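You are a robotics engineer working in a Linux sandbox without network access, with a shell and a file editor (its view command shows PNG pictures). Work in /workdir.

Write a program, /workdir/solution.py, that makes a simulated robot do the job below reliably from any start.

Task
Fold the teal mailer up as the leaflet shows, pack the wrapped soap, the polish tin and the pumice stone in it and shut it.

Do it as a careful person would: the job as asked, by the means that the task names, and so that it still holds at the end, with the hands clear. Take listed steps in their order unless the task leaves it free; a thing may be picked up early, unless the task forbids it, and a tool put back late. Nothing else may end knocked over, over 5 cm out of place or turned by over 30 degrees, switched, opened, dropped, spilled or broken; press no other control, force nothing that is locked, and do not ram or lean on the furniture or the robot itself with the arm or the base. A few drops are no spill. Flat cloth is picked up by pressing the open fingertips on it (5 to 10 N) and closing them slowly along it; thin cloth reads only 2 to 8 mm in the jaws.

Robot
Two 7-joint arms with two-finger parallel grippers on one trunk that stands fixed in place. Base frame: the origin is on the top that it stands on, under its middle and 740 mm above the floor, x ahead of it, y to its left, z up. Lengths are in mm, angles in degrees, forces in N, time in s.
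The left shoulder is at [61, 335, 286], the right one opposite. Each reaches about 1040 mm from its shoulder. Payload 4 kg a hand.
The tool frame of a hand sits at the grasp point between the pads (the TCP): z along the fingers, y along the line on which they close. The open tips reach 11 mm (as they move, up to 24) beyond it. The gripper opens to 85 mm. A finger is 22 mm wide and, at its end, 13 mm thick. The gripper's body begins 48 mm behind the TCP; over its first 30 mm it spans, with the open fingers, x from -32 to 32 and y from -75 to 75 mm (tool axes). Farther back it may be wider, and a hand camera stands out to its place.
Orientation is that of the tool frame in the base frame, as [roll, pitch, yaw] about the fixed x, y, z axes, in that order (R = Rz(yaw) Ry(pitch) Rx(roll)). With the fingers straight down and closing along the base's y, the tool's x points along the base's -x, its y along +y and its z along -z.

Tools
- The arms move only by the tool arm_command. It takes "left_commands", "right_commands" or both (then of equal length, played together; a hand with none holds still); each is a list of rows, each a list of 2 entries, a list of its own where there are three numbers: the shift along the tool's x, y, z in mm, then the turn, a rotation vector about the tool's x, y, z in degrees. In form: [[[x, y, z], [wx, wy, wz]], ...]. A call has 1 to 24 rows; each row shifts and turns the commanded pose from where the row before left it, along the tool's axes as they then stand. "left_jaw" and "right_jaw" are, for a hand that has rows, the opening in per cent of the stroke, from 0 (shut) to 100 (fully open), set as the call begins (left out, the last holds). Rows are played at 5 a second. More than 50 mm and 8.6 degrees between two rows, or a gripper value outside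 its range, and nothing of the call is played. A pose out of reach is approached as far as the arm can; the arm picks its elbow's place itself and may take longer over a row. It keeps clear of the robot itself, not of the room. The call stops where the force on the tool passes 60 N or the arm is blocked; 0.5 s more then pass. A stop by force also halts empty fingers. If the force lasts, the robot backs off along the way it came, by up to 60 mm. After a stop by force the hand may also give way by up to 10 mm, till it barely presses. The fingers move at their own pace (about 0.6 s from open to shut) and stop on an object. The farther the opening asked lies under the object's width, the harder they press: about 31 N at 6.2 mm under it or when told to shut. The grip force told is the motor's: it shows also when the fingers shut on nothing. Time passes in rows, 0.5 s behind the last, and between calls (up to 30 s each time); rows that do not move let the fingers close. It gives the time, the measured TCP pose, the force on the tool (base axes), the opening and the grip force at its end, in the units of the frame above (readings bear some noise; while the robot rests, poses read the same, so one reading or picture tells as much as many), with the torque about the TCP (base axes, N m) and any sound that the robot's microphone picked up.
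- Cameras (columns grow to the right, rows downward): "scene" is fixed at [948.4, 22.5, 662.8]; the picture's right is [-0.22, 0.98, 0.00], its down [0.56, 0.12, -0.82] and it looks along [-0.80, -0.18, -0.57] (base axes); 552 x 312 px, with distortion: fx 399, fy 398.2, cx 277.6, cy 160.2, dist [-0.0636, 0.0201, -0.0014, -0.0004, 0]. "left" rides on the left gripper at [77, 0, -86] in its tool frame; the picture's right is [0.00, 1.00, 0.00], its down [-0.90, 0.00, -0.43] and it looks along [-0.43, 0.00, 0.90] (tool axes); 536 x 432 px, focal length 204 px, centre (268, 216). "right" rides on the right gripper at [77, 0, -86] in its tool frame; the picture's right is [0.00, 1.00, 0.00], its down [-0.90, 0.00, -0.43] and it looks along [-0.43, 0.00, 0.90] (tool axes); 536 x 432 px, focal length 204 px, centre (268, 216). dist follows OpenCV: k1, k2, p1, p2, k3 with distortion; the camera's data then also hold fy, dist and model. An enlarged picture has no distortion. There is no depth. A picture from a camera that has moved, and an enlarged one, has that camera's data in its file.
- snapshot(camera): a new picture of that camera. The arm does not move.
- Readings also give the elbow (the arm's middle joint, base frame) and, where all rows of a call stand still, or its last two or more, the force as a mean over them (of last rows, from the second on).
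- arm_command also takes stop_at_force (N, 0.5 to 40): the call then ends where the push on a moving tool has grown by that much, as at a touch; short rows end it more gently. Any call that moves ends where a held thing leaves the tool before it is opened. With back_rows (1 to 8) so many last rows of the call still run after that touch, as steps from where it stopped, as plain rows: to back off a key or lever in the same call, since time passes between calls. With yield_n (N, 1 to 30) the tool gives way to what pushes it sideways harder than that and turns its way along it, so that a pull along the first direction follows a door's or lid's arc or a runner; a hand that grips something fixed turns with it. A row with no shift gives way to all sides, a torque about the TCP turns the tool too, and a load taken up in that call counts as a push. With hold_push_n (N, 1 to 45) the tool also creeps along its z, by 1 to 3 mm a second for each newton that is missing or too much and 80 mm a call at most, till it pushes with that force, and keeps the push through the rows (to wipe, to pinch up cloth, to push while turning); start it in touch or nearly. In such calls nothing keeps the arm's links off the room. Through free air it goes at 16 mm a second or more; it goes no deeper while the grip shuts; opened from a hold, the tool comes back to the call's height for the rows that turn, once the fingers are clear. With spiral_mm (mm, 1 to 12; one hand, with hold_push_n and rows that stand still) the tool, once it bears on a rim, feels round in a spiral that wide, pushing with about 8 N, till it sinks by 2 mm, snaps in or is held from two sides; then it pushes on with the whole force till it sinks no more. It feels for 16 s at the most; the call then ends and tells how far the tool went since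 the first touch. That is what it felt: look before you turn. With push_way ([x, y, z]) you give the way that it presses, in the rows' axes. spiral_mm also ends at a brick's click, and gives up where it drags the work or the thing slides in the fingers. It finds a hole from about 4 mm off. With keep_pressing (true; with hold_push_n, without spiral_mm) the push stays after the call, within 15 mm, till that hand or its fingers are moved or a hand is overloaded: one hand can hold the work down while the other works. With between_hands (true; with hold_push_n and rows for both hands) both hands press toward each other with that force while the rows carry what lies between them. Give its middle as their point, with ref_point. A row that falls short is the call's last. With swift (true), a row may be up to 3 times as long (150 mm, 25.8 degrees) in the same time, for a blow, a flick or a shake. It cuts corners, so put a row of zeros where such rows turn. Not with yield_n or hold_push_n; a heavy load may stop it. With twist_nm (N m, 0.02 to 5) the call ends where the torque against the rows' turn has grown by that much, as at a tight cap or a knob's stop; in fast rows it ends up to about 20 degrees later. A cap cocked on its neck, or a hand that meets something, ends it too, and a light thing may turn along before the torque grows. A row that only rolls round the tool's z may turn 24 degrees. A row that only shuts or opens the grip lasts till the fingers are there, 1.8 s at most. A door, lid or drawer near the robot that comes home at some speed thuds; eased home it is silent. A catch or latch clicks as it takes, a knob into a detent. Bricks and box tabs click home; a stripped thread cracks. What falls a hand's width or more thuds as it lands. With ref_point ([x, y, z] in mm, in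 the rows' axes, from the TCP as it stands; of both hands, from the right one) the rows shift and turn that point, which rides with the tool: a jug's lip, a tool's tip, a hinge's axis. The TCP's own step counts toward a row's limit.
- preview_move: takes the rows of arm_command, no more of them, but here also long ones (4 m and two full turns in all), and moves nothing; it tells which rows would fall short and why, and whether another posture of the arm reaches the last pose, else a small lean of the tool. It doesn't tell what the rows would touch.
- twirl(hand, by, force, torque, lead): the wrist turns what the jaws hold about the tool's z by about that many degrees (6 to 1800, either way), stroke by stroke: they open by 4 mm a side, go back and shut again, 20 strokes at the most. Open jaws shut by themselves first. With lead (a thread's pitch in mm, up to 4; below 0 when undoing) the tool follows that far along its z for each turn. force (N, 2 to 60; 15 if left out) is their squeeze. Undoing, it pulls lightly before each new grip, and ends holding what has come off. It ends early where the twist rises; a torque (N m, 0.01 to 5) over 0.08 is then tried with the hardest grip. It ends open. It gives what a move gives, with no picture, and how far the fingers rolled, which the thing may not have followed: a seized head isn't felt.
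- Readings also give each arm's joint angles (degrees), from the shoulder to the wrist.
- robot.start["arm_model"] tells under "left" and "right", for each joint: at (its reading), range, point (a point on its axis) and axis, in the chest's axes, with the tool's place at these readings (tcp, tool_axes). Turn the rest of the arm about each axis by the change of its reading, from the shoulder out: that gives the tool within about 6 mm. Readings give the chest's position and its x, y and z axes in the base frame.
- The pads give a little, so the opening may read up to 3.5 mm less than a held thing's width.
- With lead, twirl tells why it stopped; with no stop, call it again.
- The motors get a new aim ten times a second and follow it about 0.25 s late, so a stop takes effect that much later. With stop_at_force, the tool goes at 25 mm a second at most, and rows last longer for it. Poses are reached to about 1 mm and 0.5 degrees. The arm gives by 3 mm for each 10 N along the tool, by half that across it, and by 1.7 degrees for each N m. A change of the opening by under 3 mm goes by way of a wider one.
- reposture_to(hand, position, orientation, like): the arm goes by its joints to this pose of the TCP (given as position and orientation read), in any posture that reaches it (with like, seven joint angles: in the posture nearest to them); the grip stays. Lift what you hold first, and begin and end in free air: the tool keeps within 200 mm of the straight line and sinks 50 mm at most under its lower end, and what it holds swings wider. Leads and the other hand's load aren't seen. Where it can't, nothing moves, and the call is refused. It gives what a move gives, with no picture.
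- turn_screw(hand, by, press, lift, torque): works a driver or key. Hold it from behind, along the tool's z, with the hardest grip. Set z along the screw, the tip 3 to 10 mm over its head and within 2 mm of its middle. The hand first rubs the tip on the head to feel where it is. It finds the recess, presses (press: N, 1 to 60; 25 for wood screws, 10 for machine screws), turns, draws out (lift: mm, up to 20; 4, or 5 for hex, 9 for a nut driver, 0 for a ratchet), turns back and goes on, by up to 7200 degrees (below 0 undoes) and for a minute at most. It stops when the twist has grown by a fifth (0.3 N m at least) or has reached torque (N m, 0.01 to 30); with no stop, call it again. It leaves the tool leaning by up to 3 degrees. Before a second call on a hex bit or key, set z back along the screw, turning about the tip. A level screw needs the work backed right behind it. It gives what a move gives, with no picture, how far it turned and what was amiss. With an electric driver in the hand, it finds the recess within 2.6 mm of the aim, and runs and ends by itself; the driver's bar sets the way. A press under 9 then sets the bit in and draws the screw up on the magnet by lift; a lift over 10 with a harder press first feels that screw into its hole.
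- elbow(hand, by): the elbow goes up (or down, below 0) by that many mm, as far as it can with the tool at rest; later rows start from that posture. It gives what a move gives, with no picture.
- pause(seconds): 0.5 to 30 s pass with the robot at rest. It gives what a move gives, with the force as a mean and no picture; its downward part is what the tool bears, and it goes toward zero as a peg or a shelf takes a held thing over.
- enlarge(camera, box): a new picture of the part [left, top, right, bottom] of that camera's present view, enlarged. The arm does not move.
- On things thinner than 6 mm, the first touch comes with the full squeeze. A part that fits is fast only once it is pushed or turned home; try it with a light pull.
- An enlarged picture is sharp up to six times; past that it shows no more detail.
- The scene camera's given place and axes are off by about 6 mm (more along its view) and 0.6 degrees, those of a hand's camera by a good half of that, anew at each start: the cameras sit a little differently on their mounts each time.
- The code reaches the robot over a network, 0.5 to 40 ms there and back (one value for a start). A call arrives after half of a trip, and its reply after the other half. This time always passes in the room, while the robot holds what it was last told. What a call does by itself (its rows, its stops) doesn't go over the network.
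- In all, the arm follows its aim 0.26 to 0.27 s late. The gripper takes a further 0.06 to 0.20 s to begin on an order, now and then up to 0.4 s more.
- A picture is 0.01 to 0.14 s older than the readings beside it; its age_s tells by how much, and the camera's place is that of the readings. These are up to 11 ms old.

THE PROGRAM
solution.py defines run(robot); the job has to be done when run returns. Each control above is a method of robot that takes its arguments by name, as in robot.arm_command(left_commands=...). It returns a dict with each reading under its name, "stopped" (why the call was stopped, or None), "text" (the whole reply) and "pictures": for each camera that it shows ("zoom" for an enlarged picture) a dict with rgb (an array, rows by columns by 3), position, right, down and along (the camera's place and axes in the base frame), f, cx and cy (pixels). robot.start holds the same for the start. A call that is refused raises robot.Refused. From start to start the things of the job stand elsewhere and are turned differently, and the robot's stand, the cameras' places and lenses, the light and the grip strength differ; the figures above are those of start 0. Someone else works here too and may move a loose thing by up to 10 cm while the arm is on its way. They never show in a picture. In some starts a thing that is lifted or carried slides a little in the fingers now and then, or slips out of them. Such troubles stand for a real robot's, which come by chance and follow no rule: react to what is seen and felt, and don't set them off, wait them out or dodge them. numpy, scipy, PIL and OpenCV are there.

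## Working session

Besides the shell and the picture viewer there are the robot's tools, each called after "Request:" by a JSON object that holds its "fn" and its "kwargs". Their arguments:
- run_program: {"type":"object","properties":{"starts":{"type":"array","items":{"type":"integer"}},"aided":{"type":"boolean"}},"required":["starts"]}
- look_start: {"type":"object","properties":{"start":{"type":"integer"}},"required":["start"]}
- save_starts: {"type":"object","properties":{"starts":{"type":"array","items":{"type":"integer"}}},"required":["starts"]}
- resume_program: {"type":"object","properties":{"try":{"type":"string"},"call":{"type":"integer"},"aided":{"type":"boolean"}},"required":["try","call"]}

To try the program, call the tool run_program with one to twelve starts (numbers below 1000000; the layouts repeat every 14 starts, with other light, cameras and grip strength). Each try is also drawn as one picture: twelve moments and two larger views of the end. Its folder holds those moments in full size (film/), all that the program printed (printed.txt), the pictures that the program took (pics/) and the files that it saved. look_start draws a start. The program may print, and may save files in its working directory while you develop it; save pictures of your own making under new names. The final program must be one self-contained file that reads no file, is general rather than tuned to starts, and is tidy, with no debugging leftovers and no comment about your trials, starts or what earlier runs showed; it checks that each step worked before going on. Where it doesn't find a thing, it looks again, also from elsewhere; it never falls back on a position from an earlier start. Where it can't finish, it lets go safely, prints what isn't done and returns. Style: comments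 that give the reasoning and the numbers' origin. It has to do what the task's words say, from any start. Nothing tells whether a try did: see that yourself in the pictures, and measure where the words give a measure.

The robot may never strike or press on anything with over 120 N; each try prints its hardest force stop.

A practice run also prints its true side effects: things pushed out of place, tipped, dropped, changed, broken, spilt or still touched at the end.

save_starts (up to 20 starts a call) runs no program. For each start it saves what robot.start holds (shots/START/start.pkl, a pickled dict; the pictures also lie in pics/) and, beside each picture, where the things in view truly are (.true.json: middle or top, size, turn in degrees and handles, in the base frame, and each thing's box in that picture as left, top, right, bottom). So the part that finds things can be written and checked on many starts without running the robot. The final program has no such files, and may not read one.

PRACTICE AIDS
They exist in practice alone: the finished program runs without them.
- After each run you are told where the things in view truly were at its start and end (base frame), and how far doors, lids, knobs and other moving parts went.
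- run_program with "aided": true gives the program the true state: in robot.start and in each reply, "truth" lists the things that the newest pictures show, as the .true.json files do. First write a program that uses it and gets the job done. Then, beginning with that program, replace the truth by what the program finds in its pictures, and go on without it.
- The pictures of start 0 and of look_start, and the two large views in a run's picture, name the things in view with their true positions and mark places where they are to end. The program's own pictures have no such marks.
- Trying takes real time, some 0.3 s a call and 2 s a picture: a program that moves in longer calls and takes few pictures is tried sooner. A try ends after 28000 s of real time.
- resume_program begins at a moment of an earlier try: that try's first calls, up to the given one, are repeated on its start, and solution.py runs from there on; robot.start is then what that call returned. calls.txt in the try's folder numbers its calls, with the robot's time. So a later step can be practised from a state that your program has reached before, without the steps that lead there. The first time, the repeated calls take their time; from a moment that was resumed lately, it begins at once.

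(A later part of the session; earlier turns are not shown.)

```bash
cd /workdir && grep -v "bear\|elbow\|take\|look\|plan\|travel\|settle\|bite L" runs/073_start16/log.txt | sed 's/M\[[-0-9., ]*\] left joints[^|]*\] / /; s/  */ /g' | cut -c1-130
```

```text
=== 2 lift the front wall call 53 t 0 cpu 1
#### bite 5 44 6
70 54s fold_front L[-41,-100,6] F[1,0,2] w48.3 (rF[-3,4,43]) dM=[2, 0],-0.5 
73 58s fold_front L[-39,-92,6] F[0,-5,2] w49.7 (rF[-3,4,43]) dM=[2, 0],-0.5 
74 59s fold_front L[-39,-92,7] F[-3,-6,-1] w49.7 (rF[-3,4,43]) dM=[2, 0],-0.5 
76 60s fold_front L[-39,-91,10] F[-2,-7,0] w49.7 (rF[-3,3,42]) dM=[2, 0],-0.5 fw=4 
78 61s fold_front L[-39,-92,12] F[-1,-6,-2] w49.7 (rF[-4,4,44]) dM=[2, 0],-0.5 fw=5 
80 62s fold_front L[-38,-91,14] F[0,-6,-2] w49.7 (rF[-3,4,43]) dM=[2, 0],-0.5 
82 64s fold_front L[-40,-85,19] F[-1,-1,1] w48.2 (rF[-4,4,44]) dM=[2, 0],-0.5 fw=0 
84 66s fold_front L[-39,-97,36] F[1,0,-1] w48.2 (rF[-4,3,44]) dM=[2, 0],-0.5 
#### bite 8 44 6
92 72s fold_front L[-40,-98,6] F[1,0,4] w48.2 (rF[-3,3,43]) dM=[2, 0],-0.6 
97 79s fold_front L[-40,-92,6] F[-2,-8,3] w50.2 (rF[-3,3,42]) dM=[2, 0],-0.6 
98 80s fold_front L[-40,-91,6] F[-2,-9,0] w50.2 (rF[-3,3,44]) dM=[2, 0],-0.6 
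100 80s fold_front L[-39,-91,9] F[-1,-9,0] w50.1 (rF[-4,3,44]) OFF[1, -9, -2] dM=[3, 1],0.4 fw=3 
102 82s fold_front L[-39,-91,12] F[-1,-9,-2] w50.1 (rF[-4,3,44]) dM=[3, 1],0.4 fw=6 
104 82s fold_front L[-39,-91,14] F[-1,-9,-2] w50.1 (rF[-3,4,43]) OFF[1, -9, -2] dM=[3, 1],0.4 fw=8 
106 83s fold_front L[-38,-90,16] F[0,-9,-2] w50.1 (rF[-4,3,43]) OFF[1, -9, -3] dM=[3, 1],0.4 fw=9 
108 85s fold_front L[-39,-98,37] F[-1,0,0] w48.5 (rF[-3,4,43]) dM=[3, 1],0.4 fw=-0 
#### bite 13 44 6
116 90s fold_front L[-40,-97,6] F[2,0,3] w48.5 (rF[-3,4,43]) dM=[2, 0],0.0 
123 100s fold_front L[-39,-91,6] F[-2,-13,2] w51.2 (rF[-2,4,42]) OFF[1, -14, 1] dM=[2, 0],0.0 
124 101s fold_front L[-39,-91,6] F[0,-13,1] w51.2 (rF[-4,3,43]) OFF[1, -14, -2] dM=[2, 0],0.0 
126 102s fold_front L[-38,-90,9] F[0,-14,0] w51.2 (rF[-3,4,43]) OFF[1, -13, -2] dM=[2, 1],0.0 fw=3 
128 103s fold_front L[-38,-90,12] F[-1,-12,0] w51.2 (rF[-3,5,43]) OFF[2, -13, -2] dM=[2, 1],0.0 fw=5 
130 104s fold_front L[-38,-89,15] F[1,-13,0] w51.2 (rF[-3,4,43]) OFF[2, -13, -2] dM=[2, 1],0.0 fw=9 
132 105s fold_front L[-38,-89,18] F[0,-14,0] w51.2 (rF[-3,3,43]) OFF[2, -13, -1] dM=[2, 1],0.0 fw=11 
134 106s fold_front L[-38,-88,19] F[1,-14,-1] w51.2 (rF[-3,3,43]) OFF[2, -14, -3] dM=[2, 1],0.0 
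136 108s fold_front L[-40,-71,26] F[0,0,0] w48.4 (rF[-3,4,43]) dM=[2, 1],0.0 fw=-0 
138 109s fold_front L[-41,-95,37] F[0,1,0] w48.4 (rF[-2,4,43]) dM=[2, 1],0.0 
141 111s let_go R[-45,30,36] F[1,0,1] w0.0 dM=[2, 0],-0.5 
```

```bash
cd /workdir && ls && wc -l s/*.py && cat b && cat s/steps.py
```

```text
__pycache__
b
backup
dev
lg
mk
mont.py
pics
runs
s
shots
simall
sm
solution.py
src
start0
x
   257 s/eyes.py
   277 s/geo.py
   354 s/handle.py
   312 s/plan.py
   217 s/rig.py
   526 s/steps.py
   116 s/watch.py
  2059 total
#!/bin/bash
# b [RESUME_DIR STEP [STOP]] : dev build
cd /workdir
if [ -n "$2" ] && [ "$1" != "-" ]; then d=$(ls -d runs/$1_start* | head -1); [ -d "runs/$1" ] && d=runs/$1; echo "RESUME=('$d',$2); STOP=${3:-99}" > /tmp/cfg.py; python3 -c "
import pickle;print('$d call',pickle.load(open('$d/state%02d.pkl'%$2,'rb'))[0])"; else echo "STOP=${2:-99}" > /tmp/cfg.py; fi
./mk s/geo.py s/rig.py s/eyes.py s/plan.py s/watch.py s/handle.py s/steps.py dev/dbg.py /tmp/cfg.py dev/tail.py


# ---------------------------------------------------------------- the steps
def arc(angle, radius):
    """Outward and up from a crease to a point on the outer face of a panel that is folded by that angle."""
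    return radius * cs(angle) + 1.5 * sn(angle), 1.5 + radius * sn(angle) - 1.5 * cs(angle)


def on_tuck(u, slope, fold, radius, behind=0):
    """A point of the tuck flap, when the lid stands so many degrees up from lying back."""
    way = slope + fold
    return np.array([u, 63.4 + 109 * cs(slope) + radius * cs(way) + behind * sn(way), 62 + 109 * sn(slope) + radius * sn(way) - behind * cs(way)])


def hooking(frame, edge):
    """Frames that bring one pad down behind a flap with its upper edge at `edge`, and draw it forward to where `frame` pinches it."""
    (p, R), width, folds = frame
    end = p + R[:, 2] * tip_z(width)
    start = np.array([end[0], max(end[1], edge[1]) + 14, min(end[2], edge[2] - 18)])
    return [(pad_at(point, R, 60, V), 60, state) for point, state in ((start + 55 * Z, {}), (start, {}), (end, folds))]


def lid_at(slope):
    return {"back": 84, "lid": slope - 84}


class Job(Handler):
    """The leaflet's steps. Each one starts from the folds that were last seen, so that it can be tried again."""

    def measure(self, hand, name, angles):
        """Measures a fold, whose likeliest angles come first."""
        self.look(hand, states=[{name: angle} for angle in angles])

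    def pinch_flap(self, hand, frame):
        self.follow(hand, [frame] * 2, 8, jaws={hand: 0})
        if not 1.3 < self.rig.width(hand) < 6:
            raise Failed("the flap is not between the fingers")

    def bite(self, hand, outside, inside, inward, force):
        """Presses a pad, which just touches the bench, against the edge of a flat panel. Gives its shift from `inside`."""
        rig = self.rig
        self.follow(hand, [outside] * 4, 6)
        up, off = np.clip((rig.force(hand)[2] - 3) / 3, -0.5, 3), 1
        for _ in range(5):
            self.follow(hand, [moved(inside, inward * off + Z * up)] * 4, 4)
            felt = rig.force(hand)
            missing = force + 0.7 * max(0, felt[2]) + felt @ self.M.R @ inward  # the bench's friction takes a part
            if missing < 1.5:
                break
            off += min(3.5, 0.6 * missing)
            up += np.clip((felt[2] - 3) / 6, -0.3, 1)
        return inward * off + Z * up

    def fold_front(self, last):
        """A pad lifts the wall's edge by friction, gets under it and takes it round to the angle `last`.

        The first lift needs the holding hand in line with the pad, or the blank turns away. For the second it stands aside."""
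        first, lifting = self.folds.get("front", 0), last < 90

        def pad(c, angle, radius=None):
            out, up = arc(angle, radius or np.interp(angle, (0, 60, 120), (55, 46, 45)))
            R = tool(c.camera, np.interp(angle, (20, min(last, 100)), (5, c.forward)), c.side)
            up += 11 * abs(sn(c.side)) - np.interp(angle, (0, 10), (1, 0))
            return pad_at((c.u, -56.5 - out, up), R, 48, -V), 48, {"front": angle}

        def over(c):
            return [pad(c, angle) for angle in (8, 15, 30, 45, 60, 75, 90, 110, 130, 145, 160) if min(first - 15, 45) <= angle <= last]

        def frames(c):
            outside = pad(c, 0 if lifting else first - 12, 66)
            return [moved(outside, 25 * Z), outside] + over(c)

        works = options(frames, lambda c: abs(c.side) / (20 if lifting else 40) + c.forward / 100,
                        u=(-70, -40, 40, 70), camera=(0, 180), side=(0, -15, 15), forward=(5, 25))
        holds = presses(u=(-70, -45, -20, 20, 45, 70), v=[29 if lifting else 25], camera=(-90, -45, -135, 0, 180, 90),
                        forward=(0, -15 if lifting else 25), side=(0, -15, 15, -30, 30))
        hand, c = self.prepare(works, holds, 44, give=0, spacing=50 if lifting else 160)
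        self.follow(hand, frames(c)[:2], 6)
        if lifting:  # The crease yields at 12 degrees with 3.6 N at the edge, which takes a bite of 12 N.
            off = self.bite(hand, pad(c, 0, 66), pad(c, 0, 54), V, 13)
            self.follow(hand, [moved(pad(c, angle, 54), off) for angle in (10, 20, 30, 38)], 2.2)
            self.follow(hand, [pad(c, 30, 62), pad(c, 6, 64)], 8)
        self.follow(hand, over(c), 5)
        self.rig.call("pause", seconds=3 if lifting else 9)  # the crease creeps for about 10 s
        back = [pad(c, angle) for angle in np.linspace(last, last / 2 - 5, 4)] + [pad(c, last / 2 - 5, 66)] * lifting
        self.follow(hand, back + [moved(back[-1], 50 * Z)], 12)
        self.let_go(other(hand))
        if not lifting:  # the ears have met the end strips and are bent back
            self.folds.update({("front ear", s): -22 for s in (1, -1)})
        self.measure(hand, "front", (28, 0) if lifting else range(87, 10, -12))

    def raise_back(self):
        """The back wall has no free edge. So it is held flat, and the floor is tipped up by the front wall."""
        def tipped(c, angle):
            (p, R), hinge, turn = astride(c)[-1][0], np.array([c.u, -56.5, 1.5]), rot(U, -angle / 4)
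            p = hinge + 113 * (V - cs(angle) * V + sn(angle) * Z) + turn @ (p - hinge)
            return (p, turn @ R), 3, {"floor": angle, "back": angle, "front": 90 - 0.75 * angle}

        def frames(c):
            return astride(c) + [tipped(c, angle) for angle in range(16, 81, 16)] + [(*astride(c)[-1][:2], {"back": a}) for a in (8, 16, 28, 42)]

        holds = presses(130, u=(-80, -50, 50, 80), v=[88], camera=range(-135, 181, 45), forward=(-8, -16), side=(0, -20, 20, -40, 40))
        hand, c = self.prepare(pinches(frames=frames), holds, 30, overhang=45, shared=8)
        self.follow(hand, frames(c)[3:8], 12)
        self.rig.call("pause", seconds=9)  # with the wall under 33 degrees, the blank would rock over onto it
        self.rig.shift(other(hand), 22 * Z, mm=8)
        self.follow(hand, [tipped(c, 60), tipped(c, 45)], 12)
        self.rig.shift(other(hand), 110 * Z)
        self.grips[other(hand)] = None
        self.follow(hand, [tipped(c, angle) for angle in (30, 15, 0)], 12)
        self.folds["front"] = 90
        self.measure(other(hand), "back", (39, 46, 32, 24, 16, 8, 0))

    def fold_back(self):
        """A finger hooks behind a wing of the lid and stands it up. Then the hand pinches it and lays the wall over."""
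        first = self.folds["back"] + self.folds.get("lid", 0) * 0.6

        def hook(c, angle, behind=0):
            out, up = arc(angle, 156)
            R = tool(c.camera, 0, c.s * c.side)
            return pad_at((c.s * 116, 56.5 + out + behind, up - np.interp(angle, (30, 90), (22, 34))), R, 60, V), 60, {"back": angle}

        def held(c, angle):
            point = c.s * 116, 56.5 + 61 * cs(angle), 61 * sn(angle) + 62
            return tips_at(point, tool(c.camera, 0, c.s * c.side), 3), 3, {"back": angle, "lid": 90 - angle}

        def raising(c):
            return [moved(hook(c, first - 2, 18), 50 * Z), hook(c, first - 2, 18)] + [hook(c, angle) for angle in np.linspace(first, 80, 4)]

        def frames(c):
            return raising(c) + [held(c, angle) for angle in (90, 105, 120, 136, 152)] + [(*moved(held(c, 90), 80 * Z)[:2], {"back": 84, "lid": -27})]

        works = options(frames, lambda c: c.side / 100, s=(1, -1), camera=(0, 180), side=(0, 15, 30))
        hand, c = self.prepare(works, pinches(), 0, give=10, overhang=20, shared=9)
        self.follow(hand, raising(c), 12)
        self.pinch_flap(hand, held(c, 84))
        self.follow(hand, [held(c, 90)], 4)
        # Bearing on the wall's top keeps the floor down, so that the other hand can make room.
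        sunk = self.rig.bear(hand, 20)
        self.follow(hand, [moved(held(c, angle), sunk) for angle in (100, 110, 120)], 4)
        self.let_go(other(hand))
        self.make_way(other(hand), [self.M.pose(held(c, 152)[0])], room=170)
        self.follow(hand, [moved(held(c, angle), sunk) for angle in (130, 140, 152)], 4)
        self.rig.call("pause", seconds=8)
        self.follow(hand, [moved(held(c, angle), sunk) for angle in (138, 122, 109)], 8)
        self.rig.jaws(hand, 85)
        self.follow(hand, [moved(held(c, 90), 10 * Z), moved(held(c, 85), 90 * Z)], 15)
        self.folds.update({("back ear", s): -16 for s in (1, -1)})
        self.look(hand, states=[{"back": back, "lid": lid} for back in range(84, 0, -8) for lid in range(-28, 60, 11)])

    def fold_ear(self, wall, s):
        """The shut fingers sweep an ear round till it lies against its wall."""
        name, back = (wall + " ear", s), wall == "back"
        first = self.folds[name]

        def pushed(c, angle):
            camera = -np.interp(angle, (10, 100), (c.turn, 90 if back else c.turn))
            R = tool(90 + s * (camera - 90), np.interp(angle, (30, 150), (c.ahead, c.forward)), s * np.interp(angle, (10, 90, 150), (c.side, 0, c.last)))
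            at = s * (100 + np.interp(angle, (10, 60, 150), (46 if back else 38, 37, 40))), 71 if back else -79
            tip = touching(name, {**self.folds, **upright, name: angle}, at, R, SHUT)
            return tips_at(tip + Z * max(0, 7 - (tip + SHUT @ R.T)[:, 2].min()), R, 0), 0, {**upright, name: max(angle, first)}

        def frames(c):
            sweep = [pushed(c, angle) for angle in np.linspace(first, 166, 10)]
            behind = moved(sweep[0], V * (12 if back else -12))
            return [moved(behind, (s * 32, 0, 20)), behind] + sweep

        upright = {} if back else {"front": 90}
        choices = (dict(turn=(0, 45, 90), side=(0, 15, 30), ahead=(15, 30, 40), forward=(10, 25)) if back
                   else dict(turn=(90, -90), side=(0, 15), ahead=[0], forward=(0, -10)))
        works = options(frames, lambda c: (back * c.turn / 3 + c.side + c.ahead + c.last + abs(c.forward)) / 150, last=(0, 15), **choices)
        works = [o for o in works if not back or o.choice.turn < 90 or o.choice.ahead == 40]  # or the hand fouls the wing
        hand, c = self.prepare(works, pinches(self.sides()))
        self.ease(hand, frames(c), 10)
        self.rig.call("pause", seconds=2)
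        self.follow(hand, [moved(pushed(c, angle), up * Z) for angle, up in ((145, 0), (120, 6), (95, 16), (80, 60))], 16, 8)
        self.measure(hand, name, (93, 60, 30, 0))

    def right_back_wall(self, s):
        """Folding its ear lets the back wall sink. A push on the ear's upper edge stands it up again."""
        def frames(c):
            R = tool(90 - s * (c.turn + 90), c.forward, s * c.side)

            def pushed(wall, above=0):
                Q, t = placed({"back": wall, ("back ear", s): 90})["back ear", s]
                return tips_at(Q @ (s * 142, 103.2, 1.5) + t + (0, -4, above), R, 0), 0, {"back": min(wall, 90)}
            return [pushed(first, 20), pushed(first), pushed(80), pushed(90), pushed(93)]

        first = self.folds["back"] - 3
        works = options(frames, lambda c: (c.turn / 3 + c.side + c.forward) / 100, turn=(0, 45), side=(0, 15), forward=(10, 25))
        hand, c = self.prepare(works, pinches())
        self.follow(hand, frames(c), 4)
        self.rig.call("pause", seconds=8)
        self.rig.shift(hand, 30 * Z, mm=10)
        self.measure(hand, "back", range(84, 60, -5))

    def roll(self, s):
        """An end strip is lifted like the front wall, rolled over the ears, and pressed down till its tabs click into the floor."""
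        rig, strip = self.rig, [("outer", s), ("top", s), ("inner", s)]
        outer, top, inner = strip

        def outer_pad(c, crease, angle, radius, folds):
            out, up = arc(angle, radius)
            up += 11 * sn(c.forward) - np.interp(angle, (0, 5), (1, 0))
            return pad_at((s * (crease + out), np.interp(angle, (55, 100), (-28, -20)), up), tool(-90, c.forward, s * 5), 54, s * U), 54, folds

        def curl(c, angle, radius=62):
            return outer_pad(c, 167, angle, radius, {inner: angle})

        def lift(c, angle):
            return outer_pad(c, 103.5, 18 + 1.1 * angle, np.interp(angle, (0, 35), (104, 98)), {outer: angle, top: 45})

        def over(c, angle, fold, radius, lean):
            """The inner finger's back pushes the strip over. It stays close to the creases, or only the softest one would fold."""
            share = ramp(fold, 30, 92)
            R = tool(-90, c.forward + (19 - c.forward) * share, s * lean)
            folds = {outer: angle, top: max(0, fold - 25), inner: min(fold, 25)}
            tip = touching(inner, folds, (s * (170.5 + radius), 22 * share), R, FINGER * (1, -s * np.sign(R[0, 1]), 1))
            return pad_at(tip, R, 54, -s * U), 54, folds

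        def down(z, width, side=0, forward=38, fold=99):
            """Astride the wall, and leaning so far that the palm comes down on its top before the tips reach the floor."""
            return pad_at((s * 106, 28, z), tool(-90, forward, s * side), width, s * U), width, {outer: 90, top: 81, inner: fold}

        def lifting(c):
            return [moved(curl(c, 0, 75), 25 * Z), curl(c, 0, 75), curl(c, 40)] + [lift(c, angle) for angle in range(0, 76, 15)]

        def rolling(c):
            pushes = [over(c, *a) for a in ((28, 22, 42, c.side), (50, 28, 30, c.side), (72, 30, 14, c.side), (90, 33, 8, 20),
                                            (90, 55, 11, 25), (90, 75, 19, 25), (90, 92, 29, 25))]
            return [moved(pushes[0], 60 * Z), *pushes, down(41, 54, 22, 22, 15)]

        # The jaws close as the hand goes down, so that the inner fingertip keeps 42 mm from the wall's top and can't slip off the strip.
        closing = [down(36, 44, 14, 30, 35), down(33, 34, 5, 38, 55), down(31, 24, fold=70), down(31, 16, fold=85)]

        def measure(*states):
            self.look(hand, states=[dict(zip(strip, state)) for state in states])

        flat = bool(self.folds.get(outer, 0) < 22)
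        if flat and not self.sides():
            self.right_back_wall(s)
        works = options(lambda c: lifting(c) * flat + rolling(c) + closing[:3], lambda c: (c.forward + 15 - c.side) / 100, forward=(0, 15, 30), side=(0, 15))
        hand, c = self.prepare(works, pinches(self.sides()))
        if flat:
            self.follow(hand, lifting(c)[:2], 6)
            if self.folds.get(inner, 0) + self.folds.get(top, 0) < 12:
< truncated lines 280-281 >
...n (10, 20, 30, 40, 50)], 4)
                self.follow(hand, [curl(c, 40, 72), curl(c, 6, 72)], 12)
            self.follow(hand, [curl(c, 6, 56), curl(c, 17, 53), curl(c, 30, 51)], 5)
            self.follow(hand, lifting(c)[3:], 7)
            self.follow(hand, [lift(c, 55), lift(c, 35), lift(c, 18)], 15)
            self.follow(hand, [moved(lift(c, 18), 45 * Z), rolling(c)[0]], 25, 8)
            measure((39, 12, 12), (20, 12, 12), (3, 12, 12), (0, 0, 0))
            if self.folds[outer] < 22:
                raise Failed("the end strip stayed down")
        rig.heard, stood = "", self.folds[outer] >= 80
        self.follow(hand, rolling(c)[:2], 25, 8)
        self.ease(hand, rolling(c)[2:], 6, 4)
        for frame in closing:
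            self.follow(hand, [frame], 5, 4, jaws={hand: frame[1]})
        self.follow(hand, [down(31, 11)] * 4, 6, jaws={hand: 0})
        rig.jaws(hand, 8)  # a light grip, in which the wall can slide
        if rig.width(hand) > 36:
            raise Failed("the end strip does not roll in")
        self.follow(hand, [down(10, 11)], 4, stop_at_force=16)
        for force in (28, 35, 42, 49):  # the tabs go in at 10 to 42 N
            if "click" not in rig.heard:
                rig.bear(hand, force)
        rig.bear(hand, 0)
        rig.jaws(hand, 44)
        rig.shift(hand, -80 * rig.aim[hand][1][:, 2], mm=20)
        measure((90, 81, 99), (52, 37, 70), (51, 52, 45), (70, 65, 70), (39, 12, 12))
        if self.folds[outer] < 80 or not ("click" in rig.heard or stood):
            raise Failed("the side wall's tabs did not catch")
        self.folds.update({outer: 90, top: 81, inner: 99, ("front ear", s): 90, ("back ear", s): 90, "front": 90})
        self.locked |= {*strip, ("front ear", s), ("back ear", s), "front"}

    def lay_in(self, name, s):
        """The goods lie side by side across the floor. The hand can't get near a side wall, so it sets them down farther in."""
        rig, width = self.rig, THINGS[name][1]

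        def frames(c, off=0):
            u = s * (51 - width / 2) if s else 2
            lowered = Frame(u, 5 - off, c.turn).pose(shifted(grasp(c.lean, width), Z * (6 if s else 17))), width + 8, {}
            return [moved(lowered, (85 if s else 70) * Z), lowered]

        for turn in range(6):
            picks = self.best_picks(name)
            with contextlib.suppress(NoWay):
                # A thing that only a hand with a steep lean can take is first laid down in the open.
                if min(picks[lean][0].min() for lean in LEANS[:3]) > 1.5 + turn / 2 and self.set_aside(name, self.M.out(card(self.folds))):
                    continue
                works = options(frames, lambda c: picks[c.lean][0] + abs(c.lean[0]) / 50, lean=LEANS[:3], turn=(90, -90))
                hand, c = self.prepare(works, give=2)
                if self.pick(name, hand, c.lean):
                    break
        else:
            raise Failed(f"the {name} can't be taken")
        self.approach(hand, [self.M.pose(frame[0]) for frame in frames(c)])
        self.check_load(name)
        self.look(hand)
        above, lowered = frames(c, self.slid(name, self.views[0], c.lean) @ self.M.R @ V)
        self.follow(hand, [above], 20)
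        height = self.set_down(name, hand, self.M.pose(lowered[0]), spare=24)
        self.follow(hand, [above], 20)
        self.inspect(name, hand, self.M.out(lowered[0][0]), height)

    def inspect(self, name, hand, near, height=0):
        self.look(hand)
        if not self.spot(name, self.views[:1], near, 30, height):
            self.seek(name)

    def stowed(self, name):
        """Whether a thing lies in the mailer, clear of where the lid's wings and tuck flap go down."""
        if name not in self.packed:
            return False
        points = self.packed[name].out(lifted(outline(name), 0))
        return abs(points[:, 0]).max() < 87 and points[:, 1].min() > -48

    def push_out(self, name, s):
        """One pad pushes a thing toward its side wall. The hand leans away from that wall, so the other finger passes over the thing."""
        width, lying = THINGS[name][1], self.packed[name]

        def frames(c):
            R = tool(c.camera, c.forward, -25 * s)
            first, last = ((pad_at((s * u, lying.c[1], 11 + 11 * abs(R[2, 0])), R, 58, -s * U), 58, {}) for u in (s * lying.c[0] - width / 2 - 4, 79 - width))
            return [moved(first, 85 * Z), first, last]

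        hand, c = self.prepare(options(frames, lambda c: abs(c.forward) / 50, camera=(90, -90), forward=(0, 15, -15)), give=2)
        above, first, last = frames(c)
        self.approach(hand, [self.M.pose(frame[0]) for frame in frames(c)], 58)
        self.look(hand)
        self.follow(hand, [above, moved(first, 20 * Z)], 20)
        self.ease(hand, [first, last], 5)
        self.follow(hand, [moved(last, -15 * s * U), moved(above, 15 * Z)], 15)
        self.inspect(name, hand, self.M.out(s * (79 - width / 2) * U))

    def leaves_room(self, name, s):
        """False while a thing lies square on its own side and is still to be pushed out."""
        (length, width, _), lying = THINGS[name], self.packed.get(name)
        return bool(lying) and not (0 < s * lying.c[0] < 75 - width / 2 and (length == width or abs(cs(lying.yaw)) < 0.3))

    def slope(self):
        return self.folds.get("back", 0) + self.folds.get("lid", 0)

    def fold_wing(self, s):
        """A wing is pinched and turned square to the lid; then one finger lays it against the lid."""
        name, slope = ("wing", s), self.slope()
        Q, t = placed(self.folds)[name]

        def on_lid(u, along, off, slope):
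            return np.array([s * u, 62 + along * cs(slope) - off * sn(slope), 62 + along * sn(slope) + off * cs(slope)])

        def turned(c, angle):
            point = on_lid(92 + 38 * cs(angle), 68, 38 * sn(angle), 90 - c.lean)
            return tips_at(point, tool(90 - s * (90 + angle), -c.lean), 3), 3, {**lid_at(90 - c.lean), name: angle}

        def pushed(u, along, off, slope, lean, angle):
            return pad_at(on_lid(u, along, off + 11, slope), tool(-90, -lean), 40, s * U), 40, {**lid_at(slope), name: angle}

        def pushing(c):
            return [pushed(90, 65, 24, 70, c.lean, 95), pushed(70, 58, 20, 66, 5, 135), pushed(56, 50, 12, 60, 0, 160), pushed(49, 48, 4, 52, 0, 170)]

        def turning(c):
            if flat:
                return hooking(turned(c, c.first), Q @ (s * 116, 210.5, 0) + t) + [turned(c, angle) for angle in np.linspace(c.first, 98, 5)]
            around = pushed(130, 65, 24, slope, c.lean, self.folds[name])
            return [moved(around, 60 * Z), around]

        flat = self.folds.get(name, 0) < 45
        works = options(lambda c: turning(c) + pushing(c), lambda c: (22 - c.lean) / 50 + (c.first - 22) / 100, lean=(8, 15, 22), first=(22, 36))
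        hand, c = self.prepare(works, pinches(self.sides()))
        self.ease(hand, turning(c)[:3], 15)
        if flat:
            self.pinch_flap(hand, turning(c)[3])
            self.ease(hand, turning(c)[4:], 8, 7)
        self.ease(hand, pushing(c), 7, 5, jaws={hand: 40})
        self.rig.call("pause", seconds=1.5)
        self.follow(hand, [moved(pushing(c)[2], (s * out, -ahead, up)) for out, ahead, up in ((5, 20, 10), (40, 45, 25), (55, 45, 90))], 16)
        self.look(hand, states=[{name: angle, "lid": lid} for angle in range(96, -5, -16) for lid in (-22, -16, -28, -34)])

    def fold_tuck(self):
        """The tuck flap is pinched and turned forward, which lays the lid back."""
        edge = on_tuck(0, self.slope(), self.folds.get("tuck", 0), 54)

        def held(c, slope, fold):
            R = tool(c.camera, slope + fold - 90, c.side)
            return tips_at(on_tuck(c.u, slope, fold, 24 + 11 * abs(sn(c.side))), R, 3), 3, {**lid_at(slope), "tuck": fold}

        def frames(c):
            return hooking(held(c, 66, 20), edge) + [held(c, *a) for a in ((66, 20), (50, 55), (38, 82), (28, 107))]

        works = options(frames, lambda c: abs(c.side) / 50 + abs(c.u) / 200, u=(0, -30, 30), camera=(0, 180), side=(0, -15, 15))
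        hand, c = self.prepare(works, pinches(self.sides()))
        self.ease(hand, frames(c)[:3], 15)
        self.pinch_flap(hand, frames(c)[3])
        self.ease(hand, frames(c)[4:], 8, 5)
        self.rig.call("pause", seconds=2)
        self.follow(hand, [held(c, 60, 55)], 10, 5)
        self.rig.jaws(hand, 70, 2)
        self.rig.shift(hand, -70 * self.rig.aim[hand][1][:, 2], mm=20)
        self.look(hand, states=[{"tuck": angle, "lid": lid} for angle in range(53, -5, -13) for lid in (-22, -16, -28, -34)])

    def shut(self):
        """A finger on the tuck flap swings the lid over, keeps the flap bent till it is behind the front wall, and presses the lid home."""
        slope, fold = self.slope(), self.folds["tuck"]

        def rim(c):
            R = tool(90 - 90 * c.s, c.forward, c.s * 25)
            on = tips_at((c.s * 105.5, 0, 65) + 3 * R[:, 0], R, 0), 0, {}
            return [moved(on, 25 * Z), on]

        def swung(c, slope, fold, lean):
            point = on_tuck(c.u, slope, fold, 36, np.interp(slope + fold, (120, 200), (7, 1.5))) + Z * 11 * abs(sn(c.side))
            return pad_at(point, tool(c.camera, lean, c.side), 50, -V), 50, {"back": 88, "lid": slope - 88, "tuck": fold}

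        def home(c, slope, lean):
            point = c.u, 63 + 70 * cs(slope) + 1.5 * sn(slope), 62 + 70 * sn(slope) - 1.5 * cs(slope) + 11 * abs(sn(c.side))
            return pad_at(point, tool(c.camera, lean, c.side), 62, V), 62, {"back": 90, "lid": slope - 90, "tuck": 95}

        def frames(c):
            if slope > 150:  # the flap is in already
                return [moved(home(c, slope, 8), 50 * Z)]
            behind = *moved(swung(c, slope, fold, 0), 22 * np.array([0, sn(slope + fold), -cs(slope + fold)]))[:2], {}
            swing = (62, 55, 0), (80, 72, 0), (95, 92, 0), (110, 106, 0), (130, 114, 3), (146, 118, 8), (156, 115, 16)
            return [moved(behind, 45 * Z), behind] + [swung(c, *a) for a in swing if a[0] > slope - 8]

        works = options(frames, lambda c: abs(c.side) / 50 + abs(c.u) / 200, u=(0, -30, 30), camera=(0, 180), side=(0, -15, 15))
        holds = options(rim, lambda c: c.forward / 100, lambda c: c, s=(1, -1), forward=(0, 15), thickness=[0])
        hand, c = self.prepare(works, holds, 30)
        self.ease(hand, frames(c), 7)
        self.ease(hand, [home(c, 165, 8), home(c, 173, 4), home(c, 178, 2)], 5, jaws={hand: 62})
        self.rig.bear(hand, 10)
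        self.rig.shift(hand, 90 * Z, mm=15)
        self.let_go(other(hand))
        self.look(hand, states=[{"lid": lid, "tuck": tuck} for lid, tuck in ((96, 83), (80, 95), (92, 58), (65, 60), (40, 55), (10, 55), (-20, 55))])

    def stages(self):
        """The steps, each with its name, its means and its test. Within a stage an earlier step is done again if it has come undone."""
        def step(name, done, do, *arguments):
            return SimpleNamespace(name=name, done=done, do=functools.partial(do, *arguments), tries=0)

        def at(name, least):
            return lambda: self.folds.get(name, 0) >= least

        def side(s, word):
            return [*(step(f"fold the {word} {wall} ear", at((wall + " ear", s), 70), self.fold_ear, wall, s) for wall in ("front", "back")),
                    step(f"roll the {word} side wall", lambda: s in self.sides(), self.roll, s)]

        def packing(name, s):
            return [step(f"pack the {name}", lambda: self.stowed(name), self.lay_in, name, s),
                    step(f"push the {name} aside", lambda: self.leaves_room(name, s), self.push_out, name, s)][:2 if s else 1]

        return [
            [step("find the mailer and the goods", lambda: self.bare is not None, self.survey)],
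            [step("lift the front wall", at("front", 17), self.fold_front, 60), step("fold the front wall", at("front", 70), self.fold_front, 160)],
            [step("raise the back wall", at("back", 20), self.raise_back), step("fold the back wall", at("back", 72), self.fold_back)],
            side(1, "first"), side(-1, "second"), sum(map(packing, THINGS, (1, -1, 0)), []),
            [step("fold the first wing", at(("wing", 1), 80), self.fold_wing, 1), step("fold the second wing", at(("wing", -1), 80), self.fold_wing, -1),
             step("fold the tuck flap", at("tuck", 35), self.fold_tuck),
             step("shut the lid", lambda: self.slope() > 172 and self.folds["tuck"] > 70, self.shut)],
        ]

    def withdraw(self, hand):
        """Frees a hand from the card. It may be hooked under a flap, so it goes back the way it came before it rises."""
        rig = self.rig
        if self.grips[hand]:
            return self.let_go(hand)
        back = rig.trail[hand][::-1] * (hand != rig.loaded)
        if hand != rig.loaded and 1 < rig.width(hand) < 30:
            rig.jaws(hand, 44)
        if back and not rig.move({hand: back}, 10, 6, stop_at_force=18):
            rig.jaws(hand, 85)
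        if rig.aim[hand][0][2] < 150:
            rig.shift(hand, -60 * unit(rig.aim[hand][1][:, 2] - Z), mm=10, stop_at_force=25)

    def recover(self):
        """After a failure: frees the hands, the holding one last, gets rid of a load, and sees how things stand."""
        for hand in sorted(HANDS, key=lambda hand: bool(self.grips[hand])):
            with contextlib.suppress(Failed):
                self.withdraw(hand)
            self.rig.trail[hand] = []
        with contextlib.suppress(Failed):
            if self.rig.loaded:
                self.unload()
            if self.M:
                self.reassess()

    def attempt(self, step):
        self.attempted, step.tries = None, step.tries + 1
        try:
            step.do()
            if not step.done():
                raise Failed("it did not hold")
        except Failed as failure:
            print(f"Could not {step.name}: {failure}")
            self.tried.append(self.attempted)
            self.recover()

    def complete(self, stage):
        """Gives each step up to four tries, in another way if there is a good one."""
        self.tried, self.dead_ends = [], []
        while not all(step.done() for step in stage):
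            step = next(step for step in stage if not step.done())
            if step.tries == 4:
                return False
            self.attempt(step)
        return True

    def stand_clear(self):
        for hand in HANDS:
            with contextlib.suppress(Failed):
                self.let_go(hand)
                if self.M:
                    self.make_way(hand, [(self.M.out(100 * Z), tool(0))], room=260)


def run(robot):
    job = Job(Rig(robot))
    stages = job.stages()
    for i, stage in enumerate(stages):
        if not job.complete(stage):
            print("Not done:", ", ".join(step.name for later in stages[i:] for step in later if not step.done()))
            break
    job.stand_clear()
```

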